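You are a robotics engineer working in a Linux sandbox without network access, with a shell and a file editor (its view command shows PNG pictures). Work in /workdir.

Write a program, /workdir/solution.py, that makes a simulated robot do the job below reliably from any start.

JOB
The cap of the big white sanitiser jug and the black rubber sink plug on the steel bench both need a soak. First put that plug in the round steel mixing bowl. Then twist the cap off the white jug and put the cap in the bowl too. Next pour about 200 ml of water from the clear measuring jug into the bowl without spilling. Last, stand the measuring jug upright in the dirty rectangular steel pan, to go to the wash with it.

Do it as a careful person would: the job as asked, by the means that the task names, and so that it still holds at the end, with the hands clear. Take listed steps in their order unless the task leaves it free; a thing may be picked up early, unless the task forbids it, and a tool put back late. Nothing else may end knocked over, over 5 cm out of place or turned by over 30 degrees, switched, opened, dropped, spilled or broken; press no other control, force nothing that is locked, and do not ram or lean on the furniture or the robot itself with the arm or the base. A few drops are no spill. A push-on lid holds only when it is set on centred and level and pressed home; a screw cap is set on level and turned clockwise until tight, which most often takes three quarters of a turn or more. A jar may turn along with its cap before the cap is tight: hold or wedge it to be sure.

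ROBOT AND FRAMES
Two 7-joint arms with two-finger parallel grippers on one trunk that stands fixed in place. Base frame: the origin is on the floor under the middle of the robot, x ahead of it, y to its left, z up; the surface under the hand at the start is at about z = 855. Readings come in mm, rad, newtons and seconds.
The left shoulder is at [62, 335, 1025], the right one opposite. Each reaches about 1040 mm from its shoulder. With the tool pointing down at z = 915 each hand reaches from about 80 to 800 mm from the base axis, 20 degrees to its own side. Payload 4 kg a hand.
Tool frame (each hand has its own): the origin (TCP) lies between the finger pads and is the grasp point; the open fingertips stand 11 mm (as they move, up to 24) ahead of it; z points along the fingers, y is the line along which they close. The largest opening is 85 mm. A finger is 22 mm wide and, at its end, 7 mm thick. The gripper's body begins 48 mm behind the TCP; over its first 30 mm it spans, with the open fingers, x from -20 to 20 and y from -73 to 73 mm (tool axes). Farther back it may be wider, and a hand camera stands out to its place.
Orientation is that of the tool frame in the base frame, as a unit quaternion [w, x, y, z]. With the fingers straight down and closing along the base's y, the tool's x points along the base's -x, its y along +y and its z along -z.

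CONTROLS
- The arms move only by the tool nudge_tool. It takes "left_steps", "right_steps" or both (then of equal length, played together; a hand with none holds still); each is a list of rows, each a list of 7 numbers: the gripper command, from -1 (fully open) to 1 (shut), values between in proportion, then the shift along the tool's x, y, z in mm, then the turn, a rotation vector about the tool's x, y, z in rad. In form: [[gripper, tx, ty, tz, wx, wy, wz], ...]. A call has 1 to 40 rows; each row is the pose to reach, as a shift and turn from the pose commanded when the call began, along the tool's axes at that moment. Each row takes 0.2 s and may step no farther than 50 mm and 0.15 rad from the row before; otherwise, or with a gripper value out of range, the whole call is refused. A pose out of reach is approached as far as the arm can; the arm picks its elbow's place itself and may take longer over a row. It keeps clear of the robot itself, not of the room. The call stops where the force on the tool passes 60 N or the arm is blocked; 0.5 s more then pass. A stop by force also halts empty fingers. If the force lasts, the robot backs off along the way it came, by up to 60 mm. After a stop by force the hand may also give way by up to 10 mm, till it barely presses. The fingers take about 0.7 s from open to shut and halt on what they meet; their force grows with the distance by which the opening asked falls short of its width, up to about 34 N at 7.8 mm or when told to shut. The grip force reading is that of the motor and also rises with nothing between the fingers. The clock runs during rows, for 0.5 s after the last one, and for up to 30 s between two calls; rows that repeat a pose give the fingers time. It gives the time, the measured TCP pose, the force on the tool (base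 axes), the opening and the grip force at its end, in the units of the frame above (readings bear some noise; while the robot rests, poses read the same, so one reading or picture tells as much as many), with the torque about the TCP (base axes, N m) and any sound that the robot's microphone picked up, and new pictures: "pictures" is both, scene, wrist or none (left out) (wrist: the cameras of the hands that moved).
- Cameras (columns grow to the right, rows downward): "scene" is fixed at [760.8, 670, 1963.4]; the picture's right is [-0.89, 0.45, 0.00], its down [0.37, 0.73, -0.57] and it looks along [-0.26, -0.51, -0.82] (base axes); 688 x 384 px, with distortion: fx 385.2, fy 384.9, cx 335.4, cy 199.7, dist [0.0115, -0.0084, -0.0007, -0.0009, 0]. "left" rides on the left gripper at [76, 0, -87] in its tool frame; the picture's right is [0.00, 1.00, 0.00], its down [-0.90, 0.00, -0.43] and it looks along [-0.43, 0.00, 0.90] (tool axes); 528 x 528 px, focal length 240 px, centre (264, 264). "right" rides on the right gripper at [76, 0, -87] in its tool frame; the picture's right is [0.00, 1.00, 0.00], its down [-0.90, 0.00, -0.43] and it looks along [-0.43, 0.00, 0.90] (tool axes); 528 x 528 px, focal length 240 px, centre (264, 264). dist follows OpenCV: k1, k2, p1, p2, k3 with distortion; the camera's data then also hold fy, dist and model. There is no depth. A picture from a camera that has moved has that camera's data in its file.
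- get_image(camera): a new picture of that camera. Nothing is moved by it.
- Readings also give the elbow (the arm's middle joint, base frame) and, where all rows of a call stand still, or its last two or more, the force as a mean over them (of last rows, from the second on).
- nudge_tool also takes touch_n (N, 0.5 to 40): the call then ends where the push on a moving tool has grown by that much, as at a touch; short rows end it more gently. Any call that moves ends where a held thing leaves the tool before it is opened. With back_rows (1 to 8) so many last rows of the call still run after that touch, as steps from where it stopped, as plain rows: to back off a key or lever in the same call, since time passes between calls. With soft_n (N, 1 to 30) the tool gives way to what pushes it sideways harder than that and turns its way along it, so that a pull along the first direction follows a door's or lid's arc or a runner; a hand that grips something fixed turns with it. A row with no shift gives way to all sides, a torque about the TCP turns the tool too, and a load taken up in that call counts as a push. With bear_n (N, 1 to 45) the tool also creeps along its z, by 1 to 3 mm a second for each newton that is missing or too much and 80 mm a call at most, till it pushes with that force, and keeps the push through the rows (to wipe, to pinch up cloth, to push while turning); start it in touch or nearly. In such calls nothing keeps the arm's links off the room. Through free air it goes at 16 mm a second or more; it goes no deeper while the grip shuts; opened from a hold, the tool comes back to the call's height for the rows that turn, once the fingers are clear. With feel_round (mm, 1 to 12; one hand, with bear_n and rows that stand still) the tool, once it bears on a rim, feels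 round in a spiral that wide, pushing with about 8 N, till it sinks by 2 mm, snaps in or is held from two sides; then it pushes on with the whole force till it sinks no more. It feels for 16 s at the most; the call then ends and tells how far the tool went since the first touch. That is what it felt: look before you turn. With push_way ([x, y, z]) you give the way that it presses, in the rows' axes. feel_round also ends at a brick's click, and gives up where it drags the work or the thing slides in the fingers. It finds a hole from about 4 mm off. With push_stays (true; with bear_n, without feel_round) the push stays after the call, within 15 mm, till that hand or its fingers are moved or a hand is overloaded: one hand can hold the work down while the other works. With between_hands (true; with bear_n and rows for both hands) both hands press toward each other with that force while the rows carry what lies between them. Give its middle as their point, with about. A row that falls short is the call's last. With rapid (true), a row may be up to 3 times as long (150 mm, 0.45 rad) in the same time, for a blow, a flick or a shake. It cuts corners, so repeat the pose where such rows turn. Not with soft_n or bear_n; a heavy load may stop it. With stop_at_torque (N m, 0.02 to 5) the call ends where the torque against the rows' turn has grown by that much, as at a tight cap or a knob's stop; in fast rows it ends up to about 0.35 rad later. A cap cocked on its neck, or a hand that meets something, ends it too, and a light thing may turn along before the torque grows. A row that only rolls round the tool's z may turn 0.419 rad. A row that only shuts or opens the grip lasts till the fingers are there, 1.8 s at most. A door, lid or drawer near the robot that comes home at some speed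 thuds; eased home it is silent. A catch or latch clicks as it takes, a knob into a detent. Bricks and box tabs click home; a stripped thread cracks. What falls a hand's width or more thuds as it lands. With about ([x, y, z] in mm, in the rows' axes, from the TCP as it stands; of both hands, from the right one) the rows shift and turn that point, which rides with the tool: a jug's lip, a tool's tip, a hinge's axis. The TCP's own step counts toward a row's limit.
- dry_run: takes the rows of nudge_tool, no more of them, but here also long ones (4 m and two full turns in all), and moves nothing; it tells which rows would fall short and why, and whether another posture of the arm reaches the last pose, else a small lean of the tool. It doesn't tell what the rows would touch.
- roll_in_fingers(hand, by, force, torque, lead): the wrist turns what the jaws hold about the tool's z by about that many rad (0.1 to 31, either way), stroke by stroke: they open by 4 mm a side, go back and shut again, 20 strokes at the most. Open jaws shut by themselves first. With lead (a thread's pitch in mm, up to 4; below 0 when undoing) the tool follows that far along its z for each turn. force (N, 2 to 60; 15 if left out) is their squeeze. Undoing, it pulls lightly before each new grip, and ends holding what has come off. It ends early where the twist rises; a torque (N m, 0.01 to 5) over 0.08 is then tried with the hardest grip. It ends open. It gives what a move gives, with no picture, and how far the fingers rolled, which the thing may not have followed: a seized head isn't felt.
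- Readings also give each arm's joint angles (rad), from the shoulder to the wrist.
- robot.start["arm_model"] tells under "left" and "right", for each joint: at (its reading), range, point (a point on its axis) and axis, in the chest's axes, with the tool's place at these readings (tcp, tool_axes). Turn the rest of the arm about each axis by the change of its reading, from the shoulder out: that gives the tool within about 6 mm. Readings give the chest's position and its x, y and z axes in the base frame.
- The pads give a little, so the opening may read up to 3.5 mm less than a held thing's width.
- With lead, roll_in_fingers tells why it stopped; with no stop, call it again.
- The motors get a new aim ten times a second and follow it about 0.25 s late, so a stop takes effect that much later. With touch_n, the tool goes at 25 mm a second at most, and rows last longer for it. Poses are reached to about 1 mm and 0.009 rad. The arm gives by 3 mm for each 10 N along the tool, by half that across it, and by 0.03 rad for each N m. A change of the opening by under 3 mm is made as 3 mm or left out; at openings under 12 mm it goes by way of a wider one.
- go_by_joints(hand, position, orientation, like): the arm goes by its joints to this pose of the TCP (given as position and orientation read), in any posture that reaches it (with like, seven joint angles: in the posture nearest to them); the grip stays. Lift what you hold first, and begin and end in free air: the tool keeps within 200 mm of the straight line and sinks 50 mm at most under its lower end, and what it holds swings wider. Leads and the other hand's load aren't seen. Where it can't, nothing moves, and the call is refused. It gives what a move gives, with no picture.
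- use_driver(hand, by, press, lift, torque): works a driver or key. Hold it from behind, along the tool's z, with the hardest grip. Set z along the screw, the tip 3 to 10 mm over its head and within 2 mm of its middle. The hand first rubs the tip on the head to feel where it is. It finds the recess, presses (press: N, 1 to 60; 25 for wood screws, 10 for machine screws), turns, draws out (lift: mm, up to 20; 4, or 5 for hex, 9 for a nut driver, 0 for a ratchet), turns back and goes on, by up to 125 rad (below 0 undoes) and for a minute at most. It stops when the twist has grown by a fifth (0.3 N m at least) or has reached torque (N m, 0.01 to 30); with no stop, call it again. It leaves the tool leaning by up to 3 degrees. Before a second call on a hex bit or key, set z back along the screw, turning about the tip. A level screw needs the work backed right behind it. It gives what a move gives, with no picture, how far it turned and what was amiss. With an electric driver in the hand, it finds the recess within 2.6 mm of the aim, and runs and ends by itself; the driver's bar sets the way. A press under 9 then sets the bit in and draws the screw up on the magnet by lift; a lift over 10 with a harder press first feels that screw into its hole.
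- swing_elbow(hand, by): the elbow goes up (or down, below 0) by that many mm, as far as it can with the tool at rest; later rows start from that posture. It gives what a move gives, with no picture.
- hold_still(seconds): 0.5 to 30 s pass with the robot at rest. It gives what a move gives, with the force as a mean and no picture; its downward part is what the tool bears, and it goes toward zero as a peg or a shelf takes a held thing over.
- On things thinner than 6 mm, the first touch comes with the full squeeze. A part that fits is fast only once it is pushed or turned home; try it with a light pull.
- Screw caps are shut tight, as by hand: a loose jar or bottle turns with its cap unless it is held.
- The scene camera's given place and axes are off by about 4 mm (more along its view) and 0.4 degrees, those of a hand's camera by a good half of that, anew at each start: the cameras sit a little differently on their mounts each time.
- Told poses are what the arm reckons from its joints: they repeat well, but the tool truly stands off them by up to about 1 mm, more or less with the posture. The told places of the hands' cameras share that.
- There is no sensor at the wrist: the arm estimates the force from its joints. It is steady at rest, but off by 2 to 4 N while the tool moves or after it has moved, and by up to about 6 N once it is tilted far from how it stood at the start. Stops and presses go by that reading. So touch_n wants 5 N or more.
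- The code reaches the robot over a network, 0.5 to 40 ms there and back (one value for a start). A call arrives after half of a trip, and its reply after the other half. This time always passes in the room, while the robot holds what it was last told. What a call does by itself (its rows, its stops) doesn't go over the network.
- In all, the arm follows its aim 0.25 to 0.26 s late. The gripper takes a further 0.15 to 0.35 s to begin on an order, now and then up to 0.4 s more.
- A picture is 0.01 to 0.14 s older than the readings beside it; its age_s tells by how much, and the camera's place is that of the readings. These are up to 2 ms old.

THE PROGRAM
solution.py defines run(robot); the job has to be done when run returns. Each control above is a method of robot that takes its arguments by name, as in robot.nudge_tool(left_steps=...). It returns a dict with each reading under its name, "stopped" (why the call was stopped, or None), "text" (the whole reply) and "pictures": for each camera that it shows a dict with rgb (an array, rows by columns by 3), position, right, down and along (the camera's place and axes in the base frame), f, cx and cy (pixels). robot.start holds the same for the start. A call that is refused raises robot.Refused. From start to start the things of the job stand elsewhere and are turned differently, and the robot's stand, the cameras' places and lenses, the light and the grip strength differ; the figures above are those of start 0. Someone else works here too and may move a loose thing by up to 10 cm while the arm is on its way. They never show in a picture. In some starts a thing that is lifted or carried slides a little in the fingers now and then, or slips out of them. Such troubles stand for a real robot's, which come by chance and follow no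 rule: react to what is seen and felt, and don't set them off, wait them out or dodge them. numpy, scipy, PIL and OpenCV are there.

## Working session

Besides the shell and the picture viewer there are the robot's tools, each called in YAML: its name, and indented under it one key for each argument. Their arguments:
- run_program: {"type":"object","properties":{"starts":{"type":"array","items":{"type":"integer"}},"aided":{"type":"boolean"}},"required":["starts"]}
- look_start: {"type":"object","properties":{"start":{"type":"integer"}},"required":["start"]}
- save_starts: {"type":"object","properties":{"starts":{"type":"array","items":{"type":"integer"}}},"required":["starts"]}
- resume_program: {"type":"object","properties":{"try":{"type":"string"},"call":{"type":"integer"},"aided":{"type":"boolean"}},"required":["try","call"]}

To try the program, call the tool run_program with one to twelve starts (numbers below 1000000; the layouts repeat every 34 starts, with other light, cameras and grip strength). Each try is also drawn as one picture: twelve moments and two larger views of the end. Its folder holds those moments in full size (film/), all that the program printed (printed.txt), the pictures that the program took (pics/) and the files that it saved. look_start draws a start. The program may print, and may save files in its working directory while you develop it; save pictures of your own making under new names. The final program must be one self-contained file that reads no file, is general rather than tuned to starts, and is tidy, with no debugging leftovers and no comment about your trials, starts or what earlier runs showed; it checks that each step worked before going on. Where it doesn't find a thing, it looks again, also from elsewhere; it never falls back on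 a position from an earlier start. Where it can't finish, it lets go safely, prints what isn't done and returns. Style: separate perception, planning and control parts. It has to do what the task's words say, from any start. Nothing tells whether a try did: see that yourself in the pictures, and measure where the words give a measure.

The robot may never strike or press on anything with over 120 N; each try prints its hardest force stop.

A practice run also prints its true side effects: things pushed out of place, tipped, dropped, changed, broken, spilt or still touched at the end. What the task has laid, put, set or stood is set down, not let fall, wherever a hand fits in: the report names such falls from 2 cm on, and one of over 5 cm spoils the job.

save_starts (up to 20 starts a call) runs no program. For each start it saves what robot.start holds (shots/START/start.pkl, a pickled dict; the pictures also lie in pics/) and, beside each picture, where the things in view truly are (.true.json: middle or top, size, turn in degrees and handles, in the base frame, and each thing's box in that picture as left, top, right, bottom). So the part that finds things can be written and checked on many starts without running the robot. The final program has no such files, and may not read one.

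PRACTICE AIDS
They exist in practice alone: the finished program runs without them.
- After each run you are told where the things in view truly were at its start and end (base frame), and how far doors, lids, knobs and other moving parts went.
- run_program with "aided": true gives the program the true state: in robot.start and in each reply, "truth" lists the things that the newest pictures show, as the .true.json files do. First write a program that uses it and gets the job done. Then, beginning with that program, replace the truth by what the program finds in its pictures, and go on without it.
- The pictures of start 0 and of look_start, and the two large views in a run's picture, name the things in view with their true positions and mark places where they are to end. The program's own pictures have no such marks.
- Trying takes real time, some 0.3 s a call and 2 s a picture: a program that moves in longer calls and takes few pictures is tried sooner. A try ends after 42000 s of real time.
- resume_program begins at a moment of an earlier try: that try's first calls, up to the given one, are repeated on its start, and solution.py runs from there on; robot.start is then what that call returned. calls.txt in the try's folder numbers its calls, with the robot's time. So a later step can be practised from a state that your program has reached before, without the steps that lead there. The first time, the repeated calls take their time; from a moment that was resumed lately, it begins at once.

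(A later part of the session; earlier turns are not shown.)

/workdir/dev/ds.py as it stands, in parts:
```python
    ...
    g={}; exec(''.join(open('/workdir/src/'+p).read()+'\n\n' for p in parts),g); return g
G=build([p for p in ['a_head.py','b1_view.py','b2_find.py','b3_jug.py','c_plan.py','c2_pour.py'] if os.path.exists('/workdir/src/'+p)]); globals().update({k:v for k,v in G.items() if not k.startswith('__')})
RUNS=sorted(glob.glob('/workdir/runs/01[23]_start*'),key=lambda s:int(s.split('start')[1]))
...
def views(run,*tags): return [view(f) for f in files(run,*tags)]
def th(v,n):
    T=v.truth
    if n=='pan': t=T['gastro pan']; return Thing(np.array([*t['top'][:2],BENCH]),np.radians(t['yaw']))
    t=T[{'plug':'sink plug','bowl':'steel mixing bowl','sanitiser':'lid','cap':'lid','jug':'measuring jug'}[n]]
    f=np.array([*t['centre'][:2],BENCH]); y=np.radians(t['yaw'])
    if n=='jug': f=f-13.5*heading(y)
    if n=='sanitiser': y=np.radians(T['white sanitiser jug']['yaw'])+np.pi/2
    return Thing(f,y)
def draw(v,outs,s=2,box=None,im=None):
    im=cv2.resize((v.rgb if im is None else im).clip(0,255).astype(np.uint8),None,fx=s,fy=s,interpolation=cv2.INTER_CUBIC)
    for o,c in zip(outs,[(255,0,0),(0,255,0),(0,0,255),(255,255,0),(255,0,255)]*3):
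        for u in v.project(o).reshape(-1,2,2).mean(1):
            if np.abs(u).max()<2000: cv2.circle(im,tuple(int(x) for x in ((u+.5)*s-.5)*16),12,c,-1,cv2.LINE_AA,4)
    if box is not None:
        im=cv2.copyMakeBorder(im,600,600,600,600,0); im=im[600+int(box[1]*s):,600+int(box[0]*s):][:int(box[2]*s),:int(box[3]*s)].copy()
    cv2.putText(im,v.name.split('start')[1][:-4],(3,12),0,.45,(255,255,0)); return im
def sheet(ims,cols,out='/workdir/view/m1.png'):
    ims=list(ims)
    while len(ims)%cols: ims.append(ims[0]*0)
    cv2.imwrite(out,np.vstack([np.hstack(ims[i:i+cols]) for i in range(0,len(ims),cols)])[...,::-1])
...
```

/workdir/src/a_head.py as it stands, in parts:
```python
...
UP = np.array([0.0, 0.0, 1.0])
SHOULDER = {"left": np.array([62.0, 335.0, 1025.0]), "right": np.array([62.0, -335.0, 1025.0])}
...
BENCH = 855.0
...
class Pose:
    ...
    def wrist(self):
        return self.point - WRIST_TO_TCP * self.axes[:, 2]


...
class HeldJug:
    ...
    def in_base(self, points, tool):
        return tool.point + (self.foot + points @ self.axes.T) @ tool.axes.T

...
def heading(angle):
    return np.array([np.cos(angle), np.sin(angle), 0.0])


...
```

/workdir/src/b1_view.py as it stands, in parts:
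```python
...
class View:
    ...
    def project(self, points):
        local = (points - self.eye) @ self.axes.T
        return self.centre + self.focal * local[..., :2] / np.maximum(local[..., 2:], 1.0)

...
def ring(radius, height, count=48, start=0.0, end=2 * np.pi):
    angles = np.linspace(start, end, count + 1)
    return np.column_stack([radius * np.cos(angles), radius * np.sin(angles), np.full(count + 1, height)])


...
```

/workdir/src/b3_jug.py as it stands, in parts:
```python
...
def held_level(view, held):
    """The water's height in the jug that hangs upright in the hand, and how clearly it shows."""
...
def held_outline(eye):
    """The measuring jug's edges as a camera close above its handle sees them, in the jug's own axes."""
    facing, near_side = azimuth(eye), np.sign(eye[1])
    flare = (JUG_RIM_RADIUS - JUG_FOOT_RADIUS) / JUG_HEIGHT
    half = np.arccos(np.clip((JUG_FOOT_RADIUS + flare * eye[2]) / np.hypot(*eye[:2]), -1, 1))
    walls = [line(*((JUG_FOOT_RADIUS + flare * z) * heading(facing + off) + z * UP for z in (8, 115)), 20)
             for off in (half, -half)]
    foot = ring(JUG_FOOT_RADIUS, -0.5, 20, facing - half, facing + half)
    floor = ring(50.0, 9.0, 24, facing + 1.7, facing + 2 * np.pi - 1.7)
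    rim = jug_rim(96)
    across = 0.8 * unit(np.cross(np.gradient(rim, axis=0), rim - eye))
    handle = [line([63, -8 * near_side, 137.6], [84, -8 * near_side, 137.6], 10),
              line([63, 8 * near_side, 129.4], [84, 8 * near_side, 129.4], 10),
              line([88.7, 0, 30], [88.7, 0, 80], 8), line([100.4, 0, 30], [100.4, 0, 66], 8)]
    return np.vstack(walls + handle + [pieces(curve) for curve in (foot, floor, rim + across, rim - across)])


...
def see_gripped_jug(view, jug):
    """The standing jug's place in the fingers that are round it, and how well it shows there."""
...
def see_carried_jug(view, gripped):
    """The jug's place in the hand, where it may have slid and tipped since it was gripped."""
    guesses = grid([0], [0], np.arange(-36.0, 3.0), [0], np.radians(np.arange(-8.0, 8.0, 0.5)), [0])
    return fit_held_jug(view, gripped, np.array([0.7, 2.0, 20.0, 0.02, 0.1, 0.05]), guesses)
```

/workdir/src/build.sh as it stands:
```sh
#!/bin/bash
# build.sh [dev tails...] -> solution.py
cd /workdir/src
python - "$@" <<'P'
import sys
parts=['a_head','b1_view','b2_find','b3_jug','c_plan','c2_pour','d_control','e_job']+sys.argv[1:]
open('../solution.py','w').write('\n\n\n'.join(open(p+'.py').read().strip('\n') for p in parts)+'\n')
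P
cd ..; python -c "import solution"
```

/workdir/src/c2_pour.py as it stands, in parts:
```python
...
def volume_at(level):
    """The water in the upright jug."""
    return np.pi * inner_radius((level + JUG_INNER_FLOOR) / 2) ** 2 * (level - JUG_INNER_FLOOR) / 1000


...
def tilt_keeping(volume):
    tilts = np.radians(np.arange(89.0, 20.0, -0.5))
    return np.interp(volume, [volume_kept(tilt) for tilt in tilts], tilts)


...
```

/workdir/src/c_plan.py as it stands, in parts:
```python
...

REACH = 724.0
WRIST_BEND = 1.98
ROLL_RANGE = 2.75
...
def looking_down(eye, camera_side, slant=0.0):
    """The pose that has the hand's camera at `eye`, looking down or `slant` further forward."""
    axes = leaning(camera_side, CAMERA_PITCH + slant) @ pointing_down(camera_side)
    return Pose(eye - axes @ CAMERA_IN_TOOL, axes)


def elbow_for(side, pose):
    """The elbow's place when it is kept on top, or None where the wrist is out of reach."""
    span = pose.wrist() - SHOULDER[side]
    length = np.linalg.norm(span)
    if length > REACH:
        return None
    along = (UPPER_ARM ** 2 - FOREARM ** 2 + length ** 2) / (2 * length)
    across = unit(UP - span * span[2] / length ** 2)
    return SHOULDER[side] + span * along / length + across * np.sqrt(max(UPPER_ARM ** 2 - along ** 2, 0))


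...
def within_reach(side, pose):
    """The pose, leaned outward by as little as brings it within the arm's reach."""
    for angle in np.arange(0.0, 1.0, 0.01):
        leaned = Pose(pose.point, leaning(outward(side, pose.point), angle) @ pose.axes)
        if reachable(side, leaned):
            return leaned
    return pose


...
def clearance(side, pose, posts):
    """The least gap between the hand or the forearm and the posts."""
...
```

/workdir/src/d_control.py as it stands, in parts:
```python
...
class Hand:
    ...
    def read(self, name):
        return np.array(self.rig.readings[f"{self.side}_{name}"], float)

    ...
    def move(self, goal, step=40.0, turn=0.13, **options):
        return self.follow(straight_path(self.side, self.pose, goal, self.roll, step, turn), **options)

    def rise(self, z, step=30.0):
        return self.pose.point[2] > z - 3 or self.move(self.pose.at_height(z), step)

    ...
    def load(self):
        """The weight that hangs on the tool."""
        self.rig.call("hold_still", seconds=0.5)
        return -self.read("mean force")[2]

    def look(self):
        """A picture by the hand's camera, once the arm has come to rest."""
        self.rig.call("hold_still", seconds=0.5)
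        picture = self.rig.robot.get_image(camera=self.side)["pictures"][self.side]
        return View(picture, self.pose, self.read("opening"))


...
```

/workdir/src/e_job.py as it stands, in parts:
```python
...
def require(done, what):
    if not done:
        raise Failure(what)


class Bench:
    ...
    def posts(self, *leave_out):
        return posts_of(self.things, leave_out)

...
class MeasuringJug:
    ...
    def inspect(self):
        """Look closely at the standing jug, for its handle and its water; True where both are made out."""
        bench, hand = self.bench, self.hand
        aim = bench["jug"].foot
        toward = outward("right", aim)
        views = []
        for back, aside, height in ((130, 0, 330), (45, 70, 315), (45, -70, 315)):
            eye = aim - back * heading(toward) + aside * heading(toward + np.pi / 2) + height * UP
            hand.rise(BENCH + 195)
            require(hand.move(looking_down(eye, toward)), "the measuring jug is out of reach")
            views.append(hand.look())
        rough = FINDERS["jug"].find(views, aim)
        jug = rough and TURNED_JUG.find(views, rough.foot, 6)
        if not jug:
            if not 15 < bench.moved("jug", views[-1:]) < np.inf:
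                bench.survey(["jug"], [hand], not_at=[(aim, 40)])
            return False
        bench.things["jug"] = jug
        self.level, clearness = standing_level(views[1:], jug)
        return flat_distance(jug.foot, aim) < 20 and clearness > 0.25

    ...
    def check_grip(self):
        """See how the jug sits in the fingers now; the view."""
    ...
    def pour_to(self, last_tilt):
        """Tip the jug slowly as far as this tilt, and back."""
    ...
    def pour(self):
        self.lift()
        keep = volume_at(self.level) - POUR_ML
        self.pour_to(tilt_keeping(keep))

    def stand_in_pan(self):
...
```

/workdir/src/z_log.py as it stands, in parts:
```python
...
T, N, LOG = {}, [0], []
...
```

View /workdir/view/m1.png

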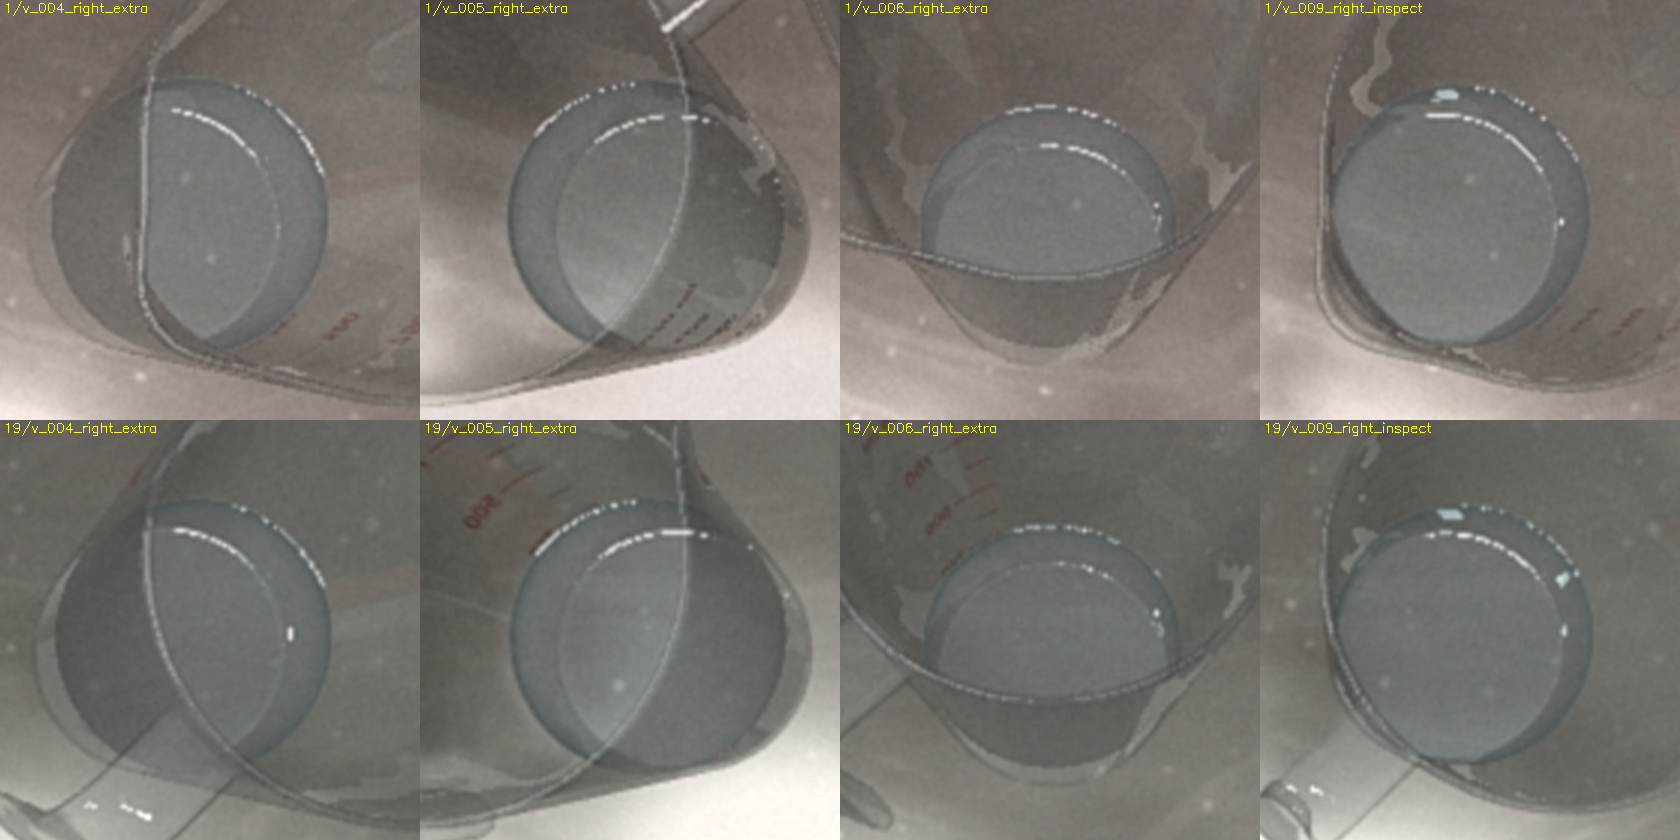

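```bash
cd /workdir; cat > dev/t17.py <<'E'
import sys; sys.path.insert(0,'/workdir/dev')
from ds import *
TRUE={1:282,13:330,15:343,19:274,20:302,4:333,5:267,3:None,9:None,14:None,18:None,2:None}
Ls=np.arange(5,80,.1); Vs=volume_at(Ls)
def helds(run):
    vs=views(run,'pick_up'); j=th(vs[-1],'jug'); g,_=see_gripped_jug(vs[-1],j)
    out=[(vs[-1],g)]
    for v in views(run,'carry-check_grip','run-check_grip'): out.append((v,see_carried_jug(v,g)[0]))
    return out
if __name__=='__main__':
    D={s:helds(f'/workdir/runs/015_start{s}') for s in TRUE}
    pickle.dump({s:[(v.name,h.foot,h.axes) for v,h in x] for s,x in D.items()},open('/workdir/dev/helds.pkl','wb'))
    ims=[]
    for s in (1,5,4,19):
        for v,h in (D[s][2],D[s][4]):
            L=np.interp(TRUE[s],Vs,Ls); c=v.project(h.in_base(np.array([[20,0,50.]]),v.tool))[0]
            o=held_outline(h.axes.T@(v.tool.axes.T@(v.eye-v.tool.point)-h.foot))
            ims.append(draw(v,[h.in_base(o,v.tool)[::2]],1.6,(c[0]-130,c[1]-130,260,260)))
    sheet(ims,4)
E
python dev/t17.py
```

```text
(no output)
```

View /workdir/view/m1.png

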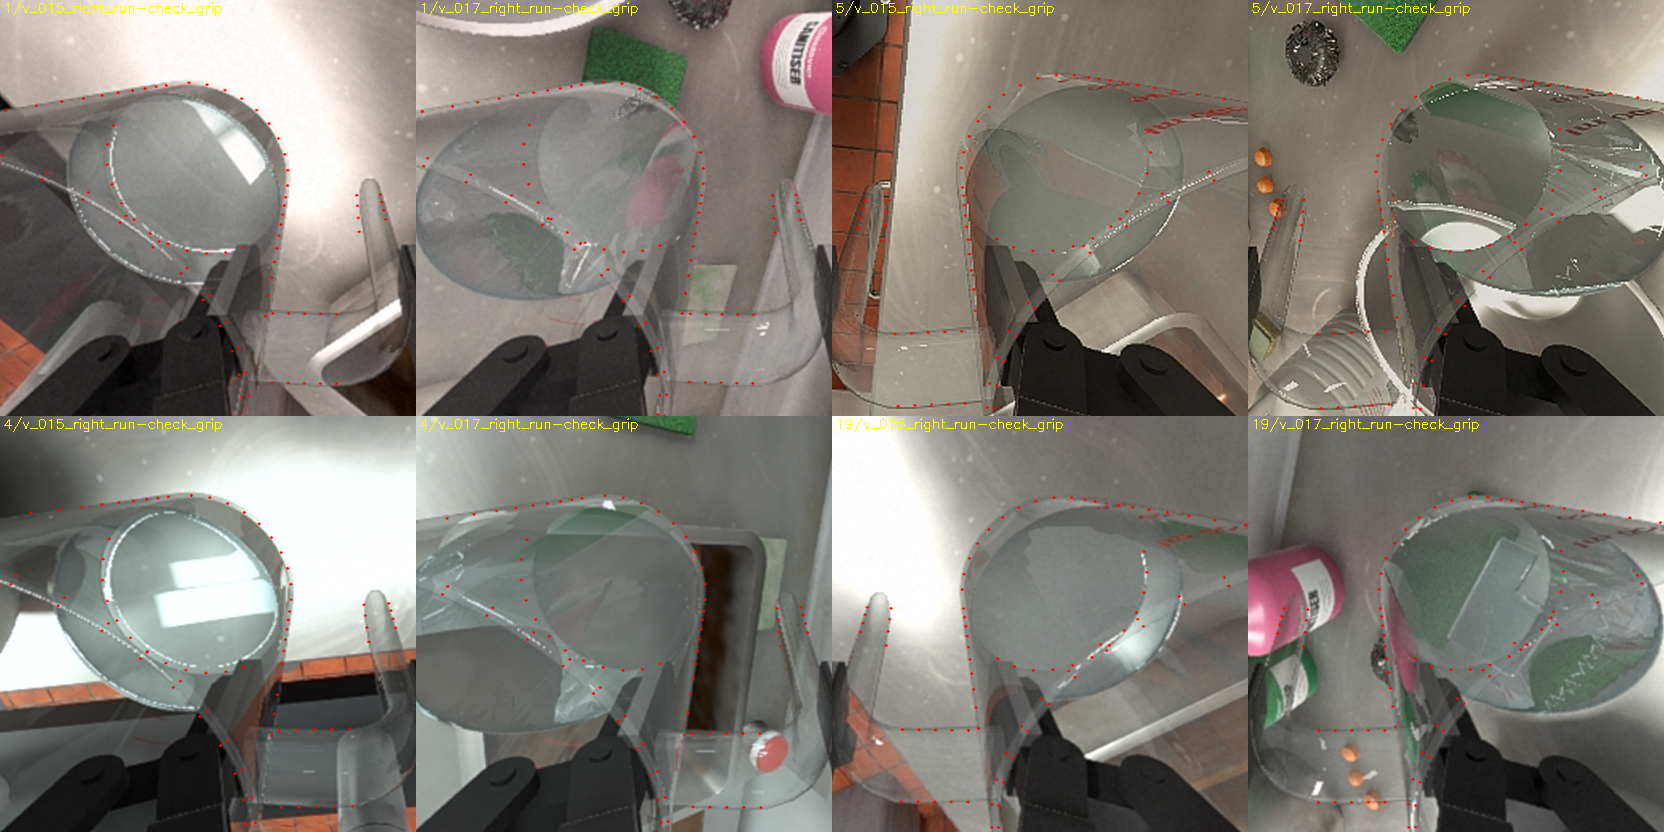

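```bash
cd /workdir; cat > dev/t18.py <<'E'
import sys; sys.path.insert(0,'/workdir/dev')
import ds
from ds import *
src=open('/workdir/src/b3_jug.py').read()
var={'base':src,'nofloor':src.replace('(foot, floor, rim + across','(foot, rim + across'),
 'floor48':src.replace('ring(50.0, 9.0, 24','ring(48.0, 4.0, 24')}
S=[1,2,3,4,5,9,13,14,15,18,19,20]
data={s:(views(f'/workdir/runs/015_start{s}','pick_up')[-1],views(f'/workdir/runs/015_start{s}','carry-check_grip','run-check_grip')) for s in S}
for n,code in var.items():
    g=dict(G); exec(code,g); E=[]; SC=[]
    for s in S:
        v0,vs=data[s]; gr,sc0=g['see_gripped_jug'](v0,th(v0,'jug')); e=[]; sc=[sc0]
        for v in vs:
            h,c=g['see_carried_jug'](v,gr); ax=v.tool.axes@h.axes
            e.append(np.degrees(np.arccos(ax[2,2]))-v.truth['measuring jug']['tilt']); sc.append(c)
        E.append(e); SC.append(sc)
    E=np.array(E); print(n,'mean',E.mean(0).round(2),'sd',E.std(0).round(2),'score min',np.min(SC,0).round(2)); print(E[:,-1].round(1))
E
python dev/t18.py; python - <<'E'
import pickle
d=pickle.load(open('/workdir/runs/015_start1/v_017_right_run-check_grip.pkl','rb')); print(d['truth']['measuring jug'])
E
```

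```text
base mean [-0.32 -0.41 -0.31  0.25] sd [0.49 0.46 0.42 1.07] score min [0.54 0.53 0.53 0.56 0.38]
[ 0.2 -0.2  2.5  0.5  1.2  1.5 -0.6 -0.8  1.1 -1.2 -0.5 -0.6]
nofloor mean [-0.19 -0.31 -0.33 -0.28] sd [0.41 0.43 0.6  0.78] score min [0.56 0.51 0.51 0.58 0.44]
[ 0.4 -0.5  0.8  0.2  0.1  0.9 -0.5 -0.2 -0.6 -0.9 -1.4 -1.6]
floor48 mean [-0.66 -0.67 -0.17  0.53] sd [0.62 0.5  0.68 0.66] score min [0.51 0.49 0.5  0.52 0.39]
[ 1.1  0.9  1.2  0.3  1.4  1.1  1.1 -0.1  0.3 -0.7 -0.2 -0.2]
{'name': 'measuring jug', 'centre': [647.0, -106.0, 1108.0], 'size': [173.0, 120.0, 145.0], 'yaw': 20.0, 'tilt': 38, 'foot_top_z': [997.0, 1219.0], 'handles': [[703.0, -86.0, 1163.0]]}
```

```bash
cd /workdir; python - <<'E'
import re
def sub(f,a,b):
    s=open('src/'+f).read(); assert s.count(a)==1,(f,a,s.count(a)); open('src/'+f,'w').write(s.replace(a,b))
sub('b3_jug.py',"    floor = ring(50.0, 9.0, 24, facing + 1.7, facing + 2 * np.pi - 1.7)\n","")
sub('b3_jug.py',"(foot, floor, rim + across","(foot, rim + across")
sub('c_plan.py',"REACH = 724.0\n","REACH, LEAST_REACH = 724.0, 255.0\n")
sub('c_plan.py',"    if length > REACH:\n","    if not LEAST_REACH < length < REACH:\n")
sub('c_plan.py',"""leaned outward by as little as brings it within the arm's reach.\"\"\"
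    for angle in np.arange(0.0, 1.0, 0.01):
""","""leaned outward or inward by as little as brings it within the arm's reach.\"\"\"
    too_near = np.linalg.norm(pose.wrist() - SHOULDER[side]) <= LEAST_REACH
    for angle in np.arange(0.0, 1.0, 0.01) * (-1 if too_near else 1):
""")
sub('e_job.py',"""        for back, aside, height in ((130, 0, 330), (45, 70, 315), (45, -70, 315)):
            eye = aim - back * heading(toward) + aside * heading(toward + np.pi / 2) + height * UP
            hand.rise(BENCH + 195)
            require(hand.move(looking_down(eye, toward)), "the measuring jug is out of reach")
            views.append(hand.look())
""","""        for back, aside, height in ((130, 0, 330), (45, -125, 305), (45, -70, 315), (45, 70, 315), (45, 125, 305)):
            pose = looking_down(aim - back * heading(toward) + aside * heading(toward + np.pi / 2) + height * UP, toward)
            if clearance("right", pose, bench.posts("jug", "bowl")) > 20:
                require(hand.move(pose), "the measuring jug is out of reach")
                views.append(hand.look())
        require(len(views) > 2, "there is no room to look at the measuring jug")
""")
sub('e_job.py',"""        views = []
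        for back, aside, height in ((130""","""        views = []
        hand.rise(BENCH + 215)
        for back, aside, height in ((130""")
sub('e_job.py',"""        self.pour_to(tilt_keeping(keep))
""","""        view = self.pour_to(tilt_keeping(keep))
        print(self.level, volume_at(self.level), keep, np.degrees(tilt_keeping(keep)), held_level(view, self.held))
""")
E
src/build.sh z_log
```

```text
(no output)
```

run_program:
  starts: [1,4,6,13,15,19,20,26]
  aided: true

```text
start 1: the program ran to its end; ended at 311 s after 201 calls; force stops 0; side effects: none; picture: runs/016_start1/film.png
truly, at the start (base frame, mm): sink plug middle [395.0, 519.0, 871.0], turned -123.0 degrees; steel mixing bowl middle [580.0, 83.0, 917.0], turned -90.0 degrees; white sanitiser jug middle [418.0, 331.0, 1001.0], turned -7.0 degrees; lid middle [418.0, 329.0, 1143.0], turned -7.0 degrees; measuring jug middle [500.0, -178.0, 927.0], turned -32.0 degrees; gastro pan top [583.0, -490.0, 859.0], turned -170.0 degrees
truly, at the end (base frame, mm): sink plug middle [580.0, 88.0, 877.0], turned 168.0 degrees; steel mixing bowl middle [580.0, 83.0, 917.0], turned -90.0 degrees; white sanitiser jug middle [418.0, 331.0, 1001.0], turned -7.0 degrees; lid middle [544.0, 97.0, 876.0], turned 127.0 degrees; measuring jug middle [500.0, -178.0, 927.0], turned -32.0 degrees; gastro pan top [583.0, -490.0, 859.0], turned -170.0 degrees
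truly, parts that move: sanitiser pump slides from 0 (shut) to 20 (open) mm: -0 at the start, -0 to -0 on the way, -0 at the end; dish soap pump slides from 0 (shut) to 20 (open) mm: -0 at the start, -0 to -0 on the way, -0 at the end; utensil drawer slides from 0 (shut) to 400 (open) mm: 0 at the start, 0 to 0 on the way, 0 at the end; towel drawer slides from 0 (shut) to 400 (open) mm: 0 at the start, 0 to 0 on the way, 0 at the end
Stopped: the sanitiser jug's neck could not be made out. Not done: put the cap in the bowl; pour the water; stand the measuring jug in the pan.

start 4: the program ran to its end; ended at 199 s after 111 calls; force stops 0; side effects: none; picture: runs/016_start4/film.png
truly, at the start (base frame, mm): sink plug middle [497.0, 699.0, 871.0], turned -95.0 degrees; steel mixing bowl middle [476.0, 44.0, 917.0], turned 138.0 degrees; white sanitiser jug middle [595.0, 528.0, 1001.0], turned -2.0 degrees; lid middle [595.0, 526.0, 1143.0], turned -2.0 degrees; measuring jug middle [452.0, -265.0, 927.0], turned -96.0 degrees; gastro pan top [710.0, -339.0, 859.0], turned -90.0 degrees; steam pan middle [710.0, -339.0, 905.0], turned -90.0 degrees
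truly, at the end (base frame, mm): sink plug middle [473.0, 47.0, 875.0], turned 175.0 degrees; steel mixing bowl middle [476.0, 44.0, 917.0], turned 138.0 degrees; white sanitiser jug middle [594.0, 530.0, 1001.0], turned 0.0 degrees; lid middle [447.0, 66.0, 886.0], turned 101.0 degrees; measuring jug middle [452.0, -265.0, 927.0], turned -96.0 degrees; gastro pan top [710.0, -339.0, 859.0], turned -90.0 degrees
truly, parts that move: utensil drawer slides from 0 (shut) to 400 (open) mm: 0 at the start, 0 to 0 on the way, 0 at the end; towel drawer slides from 0 (shut) to 400 (open) mm: 0 at the start, 0 to 0 on the way, 0 at the end; cutlery drawer slides from 0 (shut) to 400 (open) mm: 0 at the start, 0 to 0 on the way, 0 at the end; dish soap pump slides from 0 (shut) to 20 (open) mm: -0 at the start, -0 to -0 on the way, -0 at the end; sanitiser pump slides from 0 (shut) to 20 (open) mm: -0 at the start, -0 to -0 on the way, -0 at the end
Stopped: the cap could not be found. Not done: put the cap in the bowl; pour the water; stand the measuring jug in the pan.

start 6: the program ran to its end; ended at 236 s after 154 calls; force stops 0; side effects: none; picture: runs/016_start6/film.png
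truly, at the start (base frame, mm): sink plug middle [400.0, 550.0, 871.0], turned 178.0 degrees; steel mixing bowl middle [630.0, 87.0, 917.0], turned -90.0 degrees; white sanitiser jug middle [438.0, 363.0, 1001.0], turned -27.0 degrees; lid middle [437.0, 361.0, 1143.0], turned -27.0 degrees; measuring jug middle [575.0, -161.0, 927.0], turned 152.0 degrees; gastro pan top [697.0, -478.0, 859.0], turned 142.0 degrees
truly, at the end (base frame, mm): sink plug middle [631.0, 88.0, 875.0], turned 99.0 degrees; steel mixing bowl middle [630.0, 87.0, 917.0], turned -90.0 degrees; white sanitiser jug middle [438.0, 363.0, 1001.0], turned -27.0 degrees; lid middle [596.0, 102.0, 874.0], turned 109.0 degrees; measuring jug middle [575.0, -161.0, 927.0], turned 152.0 degrees; gastro pan top [697.0, -478.0, 859.0], turned 142.0 degrees
truly, parts that move: dish soap pump slides from 0 (shut) to 20 (open) mm: -0 at the start, -0 to -0 on the way, -0 at the end; sanitiser pump slides from 0 (shut) to 20 (open) mm: -0 at the start, -0 to -0 on the way, -0 at the end; utensil drawer slides from 0 (shut) to 400 (open) mm: 0 at the start, 0 to 0 on the way, 0 at the end; towel drawer slides from 0 (shut) to 400 (open) mm: 0 at the start, 0 to 0 on the way, 0 at the end
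Stopped: the sanitiser jug's neck could not be made out. Not done: put the cap in the bowl; pour the water; stand the measuring jug in the pan.

start 13: the program ran to its end; ended at 190 s after 111 calls; force stops 0; side effects: none; picture: runs/016_start13/film.png
truly, at the start (base frame, mm): sink plug middle [392.0, 657.0, 871.0], turned 90.0 degrees; steel mixing bowl middle [472.0, 104.0, 917.0], turned -8.0 degrees; white sanitiser jug middle [452.0, 364.0, 1001.0], turned 57.0 degrees; lid middle [454.0, 363.0, 1143.0], turned 57.0 degrees; measuring jug middle [562.0, -195.0, 927.0], turned -128.0 degrees; gastro pan top [642.0, -512.0, 859.0], turned 161.0 degrees
truly, at the end (base frame, mm): sink plug middle [471.0, 106.0, 875.0], turned 16.0 degrees; steel mixing bowl middle [472.0, 104.0, 917.0], turned -8.0 degrees; white sanitiser jug middle [452.0, 364.0, 1001.0], turned 57.0 degrees; lid middle [443.0, 124.0, 886.0], turned -155.0 degrees; measuring jug middle [562.0, -195.0, 927.0], turned -128.0 degrees; gastro pan top [642.0, -512.0, 859.0], turned 161.0 degrees
truly, parts that move: utensil drawer slides from 0 (shut) to 400 (open) mm: 0 at the start, 0 to 0 on the way, 0 at the end; towel drawer slides from 0 (shut) to 400 (open) mm: 0 at the start, 0 to 0 on the way, 0 at the end
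Stopped: the cap could not be found. Not done: put the cap in the bowl; pour the water; stand the measuring jug in the pan.

start 15: the program ran to its end; ended at 280 s after 153 calls; force stops 0; side effects: none; picture: runs/016_start15/film.png
truly, at the start (base frame, mm): sink plug middle [455.0, 660.0, 871.0], turned -167.0 degrees; steel mixing bowl middle [580.0, 96.0, 917.0], turned -90.0 degrees; white sanitiser jug middle [596.0, 335.0, 1001.0], turned 98.0 degrees; lid middle [598.0, 335.0, 1143.0], turned 98.0 degrees; measuring jug middle [366.0, 26.0, 927.0], turned 97.0 degrees; gastro pan top [677.0, -479.0, 859.0], turned -106.0 degrees; steam pan middle [677.0, -479.0, 905.0], turned -106.0 degrees
truly, at the end (base frame, mm): sink plug middle [576.0, 85.0, 879.0], turned 129.0 degrees; steel mixing bowl middle [576.0, 93.0, 917.0], turned -90.0 degrees; white sanitiser jug middle [596.0, 335.0, 1001.0], turned 99.0 degrees; lid middle [545.0, 103.0, 876.0], turned -140.0 degrees; measuring jug middle [683.0, -478.0, 931.0], turned 172.0 degrees; gastro pan top [677.0, -479.0, 859.0], turned -106.0 degrees
truly, parts that move: sanitiser pump slides from 0 (shut) to 20 (open) mm: -0 at the start, -0 to -0 on the way, -0 at the end; dish soap pump slides from 0 (shut) to 20 (open) mm: -0 at the start, -0 to -0 on the way, -0 at the end; utensil drawer slides from 0 (shut) to 400 (open) mm: 0 at the start, 0 to 0 on the way, 0 at the end; towel drawer slides from 0 (shut) to 400 (open) mm: 0 at the start, 0 to 0 on the way, 0 at the end; dial turns from 0 (shut) to 355 (open) degrees: 0 at the start, 0 to 0 on the way, 0 at the end; cutlery drawer slides from 0 (shut) to 400 (open) mm: 0 at the start, 0 to 0 on the way,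 0 at the end
48.6875 336.63759159537494 136.63759159537494 71.28044240946618 (np.float64(16.9375), np.float64(0.515303183597409))
Done.

start 19: the program ran to its end; ended at 192 s after 111 calls; force stops 0; side effects: none; picture: runs/016_start19/film.png
truly, at the start (base frame, mm): sink plug middle [355.0, 665.0, 871.0], turned 3.0 degrees; steel mixing bowl middle [519.0, 107.0, 917.0], turned -17.0 degrees; white sanitiser jug middle [475.0, 405.0, 1001.0], turned -116.0 degrees; lid middle [473.0, 406.0, 1143.0], turned -116.0 degrees; measuring jug middle [521.0, -188.0, 927.0], turned 150.0 degrees; gastro pan top [594.0, -521.0, 859.0], turned 7.0 degrees; steam pan middle [594.0, -521.0, 905.0], turned 7.0 degrees
truly, at the end (base frame, mm): sink plug middle [519.0, 111.0, 875.0], turned -71.0 degrees; steel mixing bowl middle [519.0, 107.0, 917.0], turned -17.0 degrees; white sanitiser jug middle [475.0, 404.0, 1001.0], turned -114.0 degrees; lid middle [492.0, 117.0, 886.0], turned 27.0 degrees; measuring jug middle [521.0, -188.0, 927.0], turned 150.0 degrees; gastro pan top [594.0, -521.0, 859.0], turned 7.0 degrees
truly, parts that move: dish soap pump slides from 0 (shut) to 20 (open) mm: -0 at the start, -0 to -0 on the way, -0 at the end; utensil drawer slides from 0 (shut) to 400 (open) mm: 0 at the start, 0 to 0 on the way, 0 at the end; towel drawer slides from 0 (shut) to 400 (open) mm: 0 at the start, 0 to 0 on the way, 0 at the end
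Stopped: the cap could not be found. Not done: put the cap in the bowl; pour the water; stand the measuring jug in the pan.

start 20: the program ran to its end; ended at 332 s after 201 calls; force stops 0; side effects: none; picture: runs/016_start20/film.png
truly, at the start (base frame, mm): sink plug middle [364.0, 674.0, 871.0], turned 167.0 degrees; steel mixing bowl middle [530.0, 103.0, 917.0], turned -90.0 degrees; white sanitiser jug middle [376.0, 362.0, 1001.0], turned -38.0 degrees; lid middle [375.0, 360.0, 1143.0], turned -38.0 degrees; measuring jug middle [461.0, -138.0, 927.0], turned 159.0 degrees; gastro pan top [579.0, -447.0, 859.0], turned 59.0 degrees; steam pan middle [579.0, -447.0, 905.0], turned 59.0 degrees
truly, at the end (base frame, mm): sink plug middle [534.0, 94.0, 879.0], turned 90.0 degrees; steel mixing bowl middle [532.0, 102.0, 917.0], turned -90.0 degrees; white sanitiser jug middle [376.0, 362.0, 1001.0], turned -38.0 degrees; lid middle [494.0, 111.0, 875.0], turned 101.0 degrees; measuring jug middle [584.0, -445.0, 931.0], turned 164.0 degrees; gastro pan top [579.0, -447.0, 859.0], turned 59.0 degrees
truly, parts that move: sanitiser pump slides from 0 (shut) to 20 (open) mm: -0 at the start, -0 to -0 on the way, -0 at the end; dish soap pump slides from 0 (shut) to 20 (open) mm: -0 at the start, -0 to -0 on the way, -0 at the end; utensil drawer slides from 0 (shut) to 400 (open) mm: 0 at the start, 0 to 0 on the way, 0 at the end; cutlery drawer slides from 0 (shut) to 400 (open) mm: 0 at the start, 0 to 0 on the way, 0 at the end; dial turns from 0 (shut) to 355 (open) degrees: 0 at the start, 0 to 0 on the way, 0 at the end
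43.125 291.5358700995584 91.5358700995584 74.39331691648553 (np.float64(11.4375), np.float64(0.6237539111619175))
Done.

start 26: the program ran to its end; ended at 231 s after 147 calls; force stops 0; side effects: none; picture: runs/016_start26/film.png
truly, at the start (base frame, mm): sink plug middle [441.0, 704.0, 871.0], turned -91.0 degrees; steel mixing bowl middle [535.0, 109.0, 917.0], turned 87.0 degrees; white sanitiser jug middle [470.0, 421.0, 1001.0], turned -21.0 degrees; lid middle [469.0, 419.0, 1143.0], turned -21.0 degrees; measuring jug middle [465.0, -343.0, 927.0], turned -62.0 degrees; gastro pan top [710.0, -373.0, 859.0], turned -90.0 degrees; steam pan middle [710.0, -373.0, 905.0], turned -90.0 degrees
truly, at the end (base frame, mm): sink plug middle [535.0, 114.0, 875.0], turned -161.0 degrees; steel mixing bowl middle [535.0, 109.0, 917.0], turned 87.0 degrees; white sanitiser jug middle [470.0, 421.0, 1001.0], turned -21.0 degrees; lid middle [501.0, 129.0, 874.0], turned 110.0 degrees; measuring jug middle [465.0, -343.0, 927.0], turned -62.0 degrees; gastro pan top [710.0, -373.0, 859.0], turned -90.0 degrees
truly, parts that move: utensil drawer slides from 0 (shut) to 400 (open) mm: 0 at the start, 0 to 0 on the way, 0 at the end; towel drawer slides from 0 (shut) to 400 (open) mm: 0 at the start, 0 to 0 on the way, 0 at the end
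Stopped: the sanitiser jug's neck could not be made out. Not done: put the cap in the bowl; pour the water; stand the measuring jug in the pan.
```

```bash
cd /workdir; for s in 1 4 15; do echo "== $s"; grep -v -e "^look.*survey" runs/016_start$s/trace.txt | cut -c1-150 | awk '/^look/{printf "\n%s %s:", $2,$4; next}{sub(/^ +find /,""); gsub(/_merit/,""); gsub(/ 855\. */,""); printf " %s;", $0}' | head -62; echo; done
```

```text
== 1
 bowl [575.38  80.31] 0.0 0.58; sanitiser [418.56 330.25] 0.0 0.42; pan [ 585.5  -489.44 ] 9.41 0.66; plug [396.81 520.19] 0.0 0.77; round_jug [ 486.62 -169.44 ] 0.0 0.39;
4 pick_up: plug [393.81 519.06] 0.0 0.93; sanitiser [414.06 330.25] 0.0 0.42;
5 pick_up-stays: plug [393.81 519.62] 0.0 0.88;
6 pick_up: plug [394.19 519.81] 0.0 0.77;
7 set_in_bowl-stays: bowl [578.94  88.19] 0.0 0.87;
8 lies_in_bowl: bowl [578.94  88.  ] 0.0 0.87; plug [579.44  90.31 859.  ] 0.0 0.77;
9 centre_on_neck: sanitiser [416.31 330.06] 0.0 0.54;
10 centre_on_neck: sanitiser [418.94 328.94] 0.0 0.55;
11 centre_on_neck: sanitiser [418.56 325.  ] 0.0 0.64;
12 reach_round_neck: sanitiser [418.24 325.18] 0.0 0.5;   short left [ 417.4  327.4 1165.6] [-0.32  0.12 -0.37  1.36  0.04  1.67 -2.62] clock: 121.8; left_position: [417.4, 327.4, 1165.6]; left_orientation: [0.003, 0.281, 0.96, -0.001]; left_wrist_force: [-1.2, 0.2, -1.0]; left_moment: [-0.15, -0.27, 0.02]; left_opening: 43.7; left_finger_force: 29.5; left_joint angles: [-0.316, 0.119, -0.372, 1.358, 0.04, 1.667, -2.62]; left_elbow: [104.0,;
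13 set_in_bowl-stays: bowl [576.88  79.75] 0.0 0.8;
14 lies_in_bowl: bowl [578.38  87.06] 0.0 0.87; loose_cap [542.94  97.94 866.  ] 0.0 0.88;
15 centre_on_neck: sanitiser [414.31 330.43] 0.0 0.25; sanitiser [414.31 330.43] 0.0 0.25; sanitiser [415.   333.44] 0.0 0.25; sanitiser [415.19 332.69] 0.0 0.31;
22 centre_on_neck: sanitiser [406.94 221.31] 0.0 0.23; sanitiser [406.94 221.31] 0.0 0.23; sanitiser [415.75 334.19] 0.0 0.26; sanitiser [415.   331.94] 0.0 0.32;
29 centre_on_neck: sanitiser [403.38 215.5 ] 0.0 0.27; sanitiser [403.38 215.5 ] 0.0 0.27; sanitiser [415.19 334.  ] 0.0 0.25; sanitiser [414.81 332.69] 0.0 0.31;
36 centre_on_neck: sanitiser [412.38 330.81] 0.0 0.24; sanitiser [412.38 330.81] 0.0 0.24; sanitiser [415.   333.25] 0.0 0.25; sanitiser [415.38 332.12] 0.0 0.31;
43 centre_on_neck: sanitiser [413.69 328.38] 0.0 0.23; sanitiser [413.69 328.38] 0.0 0.23; sanitiser [415.19 333.25] 0.0 0.27; sanitiser [414.62 332.31] 0.0 0.32;
== 4
 bowl [475.06  41.56] 0.0 0.73; sanitiser [594.44 527.12] 0.0 0.53; pan [ 708.56 -337.69 ] 90.2 0.6; plug [497.44 700.06] 0.0 0.79; round_jug [ 452.31 -249.88 ] 0.0 0.41;
4 pick_up: plug [497.25 701.75] 0.0 0.92; sanitiser [597.06 524.5 ] 0.0 0.41;
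5 pick_up-stays: plug [497.62 701.38] 0.0 0.85;
6 pick_up: plug [498.56 701.  ] 0.0 0.58;
7 set_in_bowl-stays: bowl [476.56  44.75] 0.0 0.92;
8 lies_in_bowl: bowl [476.56  45.12] 0.0 0.92; plug [474.44  46.81 859.  ] 0.0 0.78;
9 centre_on_neck: sanitiser [594.25 526.56] 0.0 0.4;
10 centre_on_neck: sanitiser [595.38 526.56] 0.0 0.51;
11 centre_on_neck: sanitiser [595.56 525.25] 0.0 0.59;
12 reach_round_neck: sanitiser [596.03 525.18] 0.0 0.38;   short left [ 594.3  527.2 1166.3] [-0.33  0.76  0.13  0.32 -0.1   2.06 -2.7 ] clock: 127.6; left_position: [594.3, 527.2, 1166.3]; left_orientation: [0.0, 0.029, 1.0, 0.001]; left_wrist_force: [0.8, 0.3, 1.4]; left_moment: [0.0, 0.1, -0.34]; left_opening: 44.5; left_finger_force: 35.0; left_joint angles: [-0.332, 0.763, 0.127, 0.319, -0.098, 2.059, -2.705]; left_elbow: [334.2, 430.0,;
13 set_in_bowl-stays: bowl [476.38  44.75] 0.0 0.8;   stop 148.3 stopped in row 38 (left hand): the force on the tool changed by as much as was asked; the commanded pose now lies on the row's line, as f;
14 lies_in_bowl: bowl [476.56  44.94] 0.0 0.91; loose_cap [446.25  67.62 866.  ] 0.0 0.52;
15 lies_in_bowl: bowl [475.44  44.75] 0.0 0.84; loose_cap [444.56  66.88 866.  ] 0.0 0.48;
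16 lies_in_bowl: bowl [476.19  44.94] 0.0 0.88; loose_cap [444.38  71.62 866.  ] 0.0 0.49; loose_cap [776.06 694.5 ] 0.0 0.32; loose_cap [735.25 381.12] 0.0 0.2;
== 15
 bowl [575.31 101.44] 0.0 0.6; sanitiser [594.06 335.88] 0.0 0.56; pan [ 679.44 -473.94 ] 74.53 0.54; plug [447.88 655.75] 0.0 0.79; round_jug [367.19  13.56] 0.0 0.46;
4 pick_up: plug [452.75 657.06] 0.0 0.9; sanitiser [597.25 340.  ] 0.0 0.36;
5 pick_up-stays: plug [454.44 658.56] 0.0 0.91;
6 pick_up: plug [454.81 658.56] 0.0 0.81;
7 set_in_bowl-stays: bowl [577.94 102.19] 0.0 0.86;
8 lies_in_bowl: bowl [576.25 100.5 ] 0.0 0.88; plug [576.38 101.62 859.  ] 0.0 0.8;
9 centre_on_neck: sanitiser [596.88 333.81] 0.0 0.57;
10 centre_on_neck: sanitiser [596.12 336.25] 0.0 0.47;
11 centre_on_neck: sanitiser [599.12 337.19] 0.0 0.82;
12 reach_round_neck: sanitiser [598.42 336.65] 0.0 0.64;   short left [ 597.5  335.9 1165.9] [ 0.12  0.62  0.39  0.62 -0.24  1.94 -2.56] clock: 122.6; left_position: [597.5, 335.9, 1165.9]; left_orientation: [-0.001, 0.228, 0.974, -0.001]; left_wrist_force: [-1.4, -0.3, 0.3]; left_moment: [-0.15, -0.23, -0.27]; left_opening: 43.9; left_finger_force: 34.6; left_joint angles: [0.117, 0.62, 0.393, 0.618, -0.243, 1.936, -2.559]; left_elbow: [305;
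13 set_in_bowl-stays: bowl [576.81 102.  ] 0.0 0.78;
14 lies_in_bowl: bowl [576.44 100.69] 0.0 0.89; loose_cap [540.44 116.31 866.  ] 0.0 0.9;
15 centre_on_neck: sanitiser [593.17 333.84] 0.0 0.33;
16 centre_on_neck: sanitiser [593.17 339.27] 0.0 0.31;
17 centre_on_neck: sanitiser [600.85 337.21] 0.0 0.41;
18 inspect:
19 inspect:
20 inspect:
21 inspect:
22 inspect: round_jug [366.06  13.  ] 0.0 0.45; jug [366.44  13.94] 97.05 0.48;   level 48.69 0.65;
23 pick_up: jug [369.62  14.5 ] 99.9 0.53;
24 pick_up:   held [ 4.44  0.67 -2.17] sag 0.06 tilt -0.05 true 0 0.68;
25 pick_up:   held [ 2.7  -2.44 -0.88] sag 0.18 tilt -0.4 true 1 0.66;
26 carry-check_grip:   held [-0.05 -2.49  0.55] sag -1.08 tilt 1.47 true 2 0.6;
27 carry-check_grip:   held [-0.65 -2.35  2.41] sag -1.62 tilt 0.14 true 0 0.62;
28 carry-check_grip:   held [ 0.05 -2.81  3.19] sag -1.82 tilt 49.73 true 49 0.37;
29 bring_over_bowl: bowl [576.62  96.38] 0.0 0.57;
30 pour_to-check_grip:   held [-1.25 -3.41  4.36] sag -2.11 tilt 56.41 true 56 0.38;
31 pour_to-check_grip:   held [-0.57 -3.01  2.12] sag -1.53 tilt 68.23 true 68 0.4;
32 pour_to-check_grip:   held [-4.9  -2.01  4.75] sag -1.43 tilt 71.57 true 72 0.36;
33 carry-check_grip:   held [-0.9  -1.43  1.91] sag -1.18 tilt -0.61 true 0 0.64;
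34 carry-check_grip:   held [-3.71 -2.83  1.36] sag -1.16 tilt -0.04 true 0 0.5; pan [ 673.19 -475.62 ] 74.13 0.47;   stop 267.6 stopped in row 40 (right hand): the force on the tool changed by as much as was asked; the commanded pose now lies on the row's line, as ;
35 stand_in_pan: jug [ 698.32 -476.64  859.  ] 158.87 0.49; pan [ 679.06 -476.75 ] 74.33 0.52;
```

```bash
cd /workdir; python - <<'E'
import sys; sys.path.insert(0,'/workdir/dev')
from ds import *
ims=[]
for s in (4,13,19,1,6,15,20,26):
    vs=views(f'/workdir/runs/016_start{s}','lies_in_bowl'); v=vs[1]
    c=v.project(np.array(v.truth['steel mixing bowl']['centre'])-[0,0,40]); ims.append(draw(v,[],2.4,(c[0]-80,c[1]-80,160,160))); print(s,v.truth['lid'],v.truth['sink plug']['tilt'])
sheet(ims,4)
E
```

```text
4 {'name': 'lid', 'centre': [447.0, 66.0, 886.0], 'size': [44.0, 44.0, 16.0], 'yaw': 101.0, 'tilt': 38, 'foot_top_z': [861.0, 911.0]} 0
13 {'name': 'lid', 'centre': [443.0, 124.0, 886.0], 'size': [44.0, 44.0, 16.0], 'yaw': -155.0, 'tilt': 38, 'foot_top_z': [860.0, 912.0]} 0
19 {'name': 'lid', 'centre': [492.0, 117.0, 886.0], 'size': [44.0, 44.0, 16.0], 'yaw': 27.0, 'tilt': 41, 'foot_top_z': [860.0, 913.0]} 0
1 {'name': 'lid', 'centre': [544.0, 97.0, 876.0], 'size': [44.0, 44.0, 16.0], 'yaw': 127.0, 'tilt': 2, 'foot_top_z': [867.0, 885.0]} 2
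6 {'name': 'lid', 'centre': [596.0, 102.0, 874.0], 'size': [44.0, 44.0, 16.0], 'yaw': 109.0, 'tilt': 0, 'foot_top_z': [866.0, 882.0]} 0
15 {'name': 'lid', 'centre': [544.0, 115.0, 875.0], 'size': [44.0, 44.0, 16.0], 'yaw': -123.0, 'tilt': 2, 'foot_top_z': [866.0, 884.0]} 0
20 {'name': 'lid', 'centre': [495.0, 114.0, 874.0], 'size': [44.0, 44.0, 16.0], 'yaw': 95.0, 'tilt': 0, 'foot_top_z': [866.0, 882.0]} 0
26 {'name': 'lid', 'centre': [501.0, 129.0, 874.0], 'size': [44.0, 44.0, 16.0], 'yaw': 110.0, 'tilt': 0, 'foot_top_z': [866.0, 882.0]} 0
```

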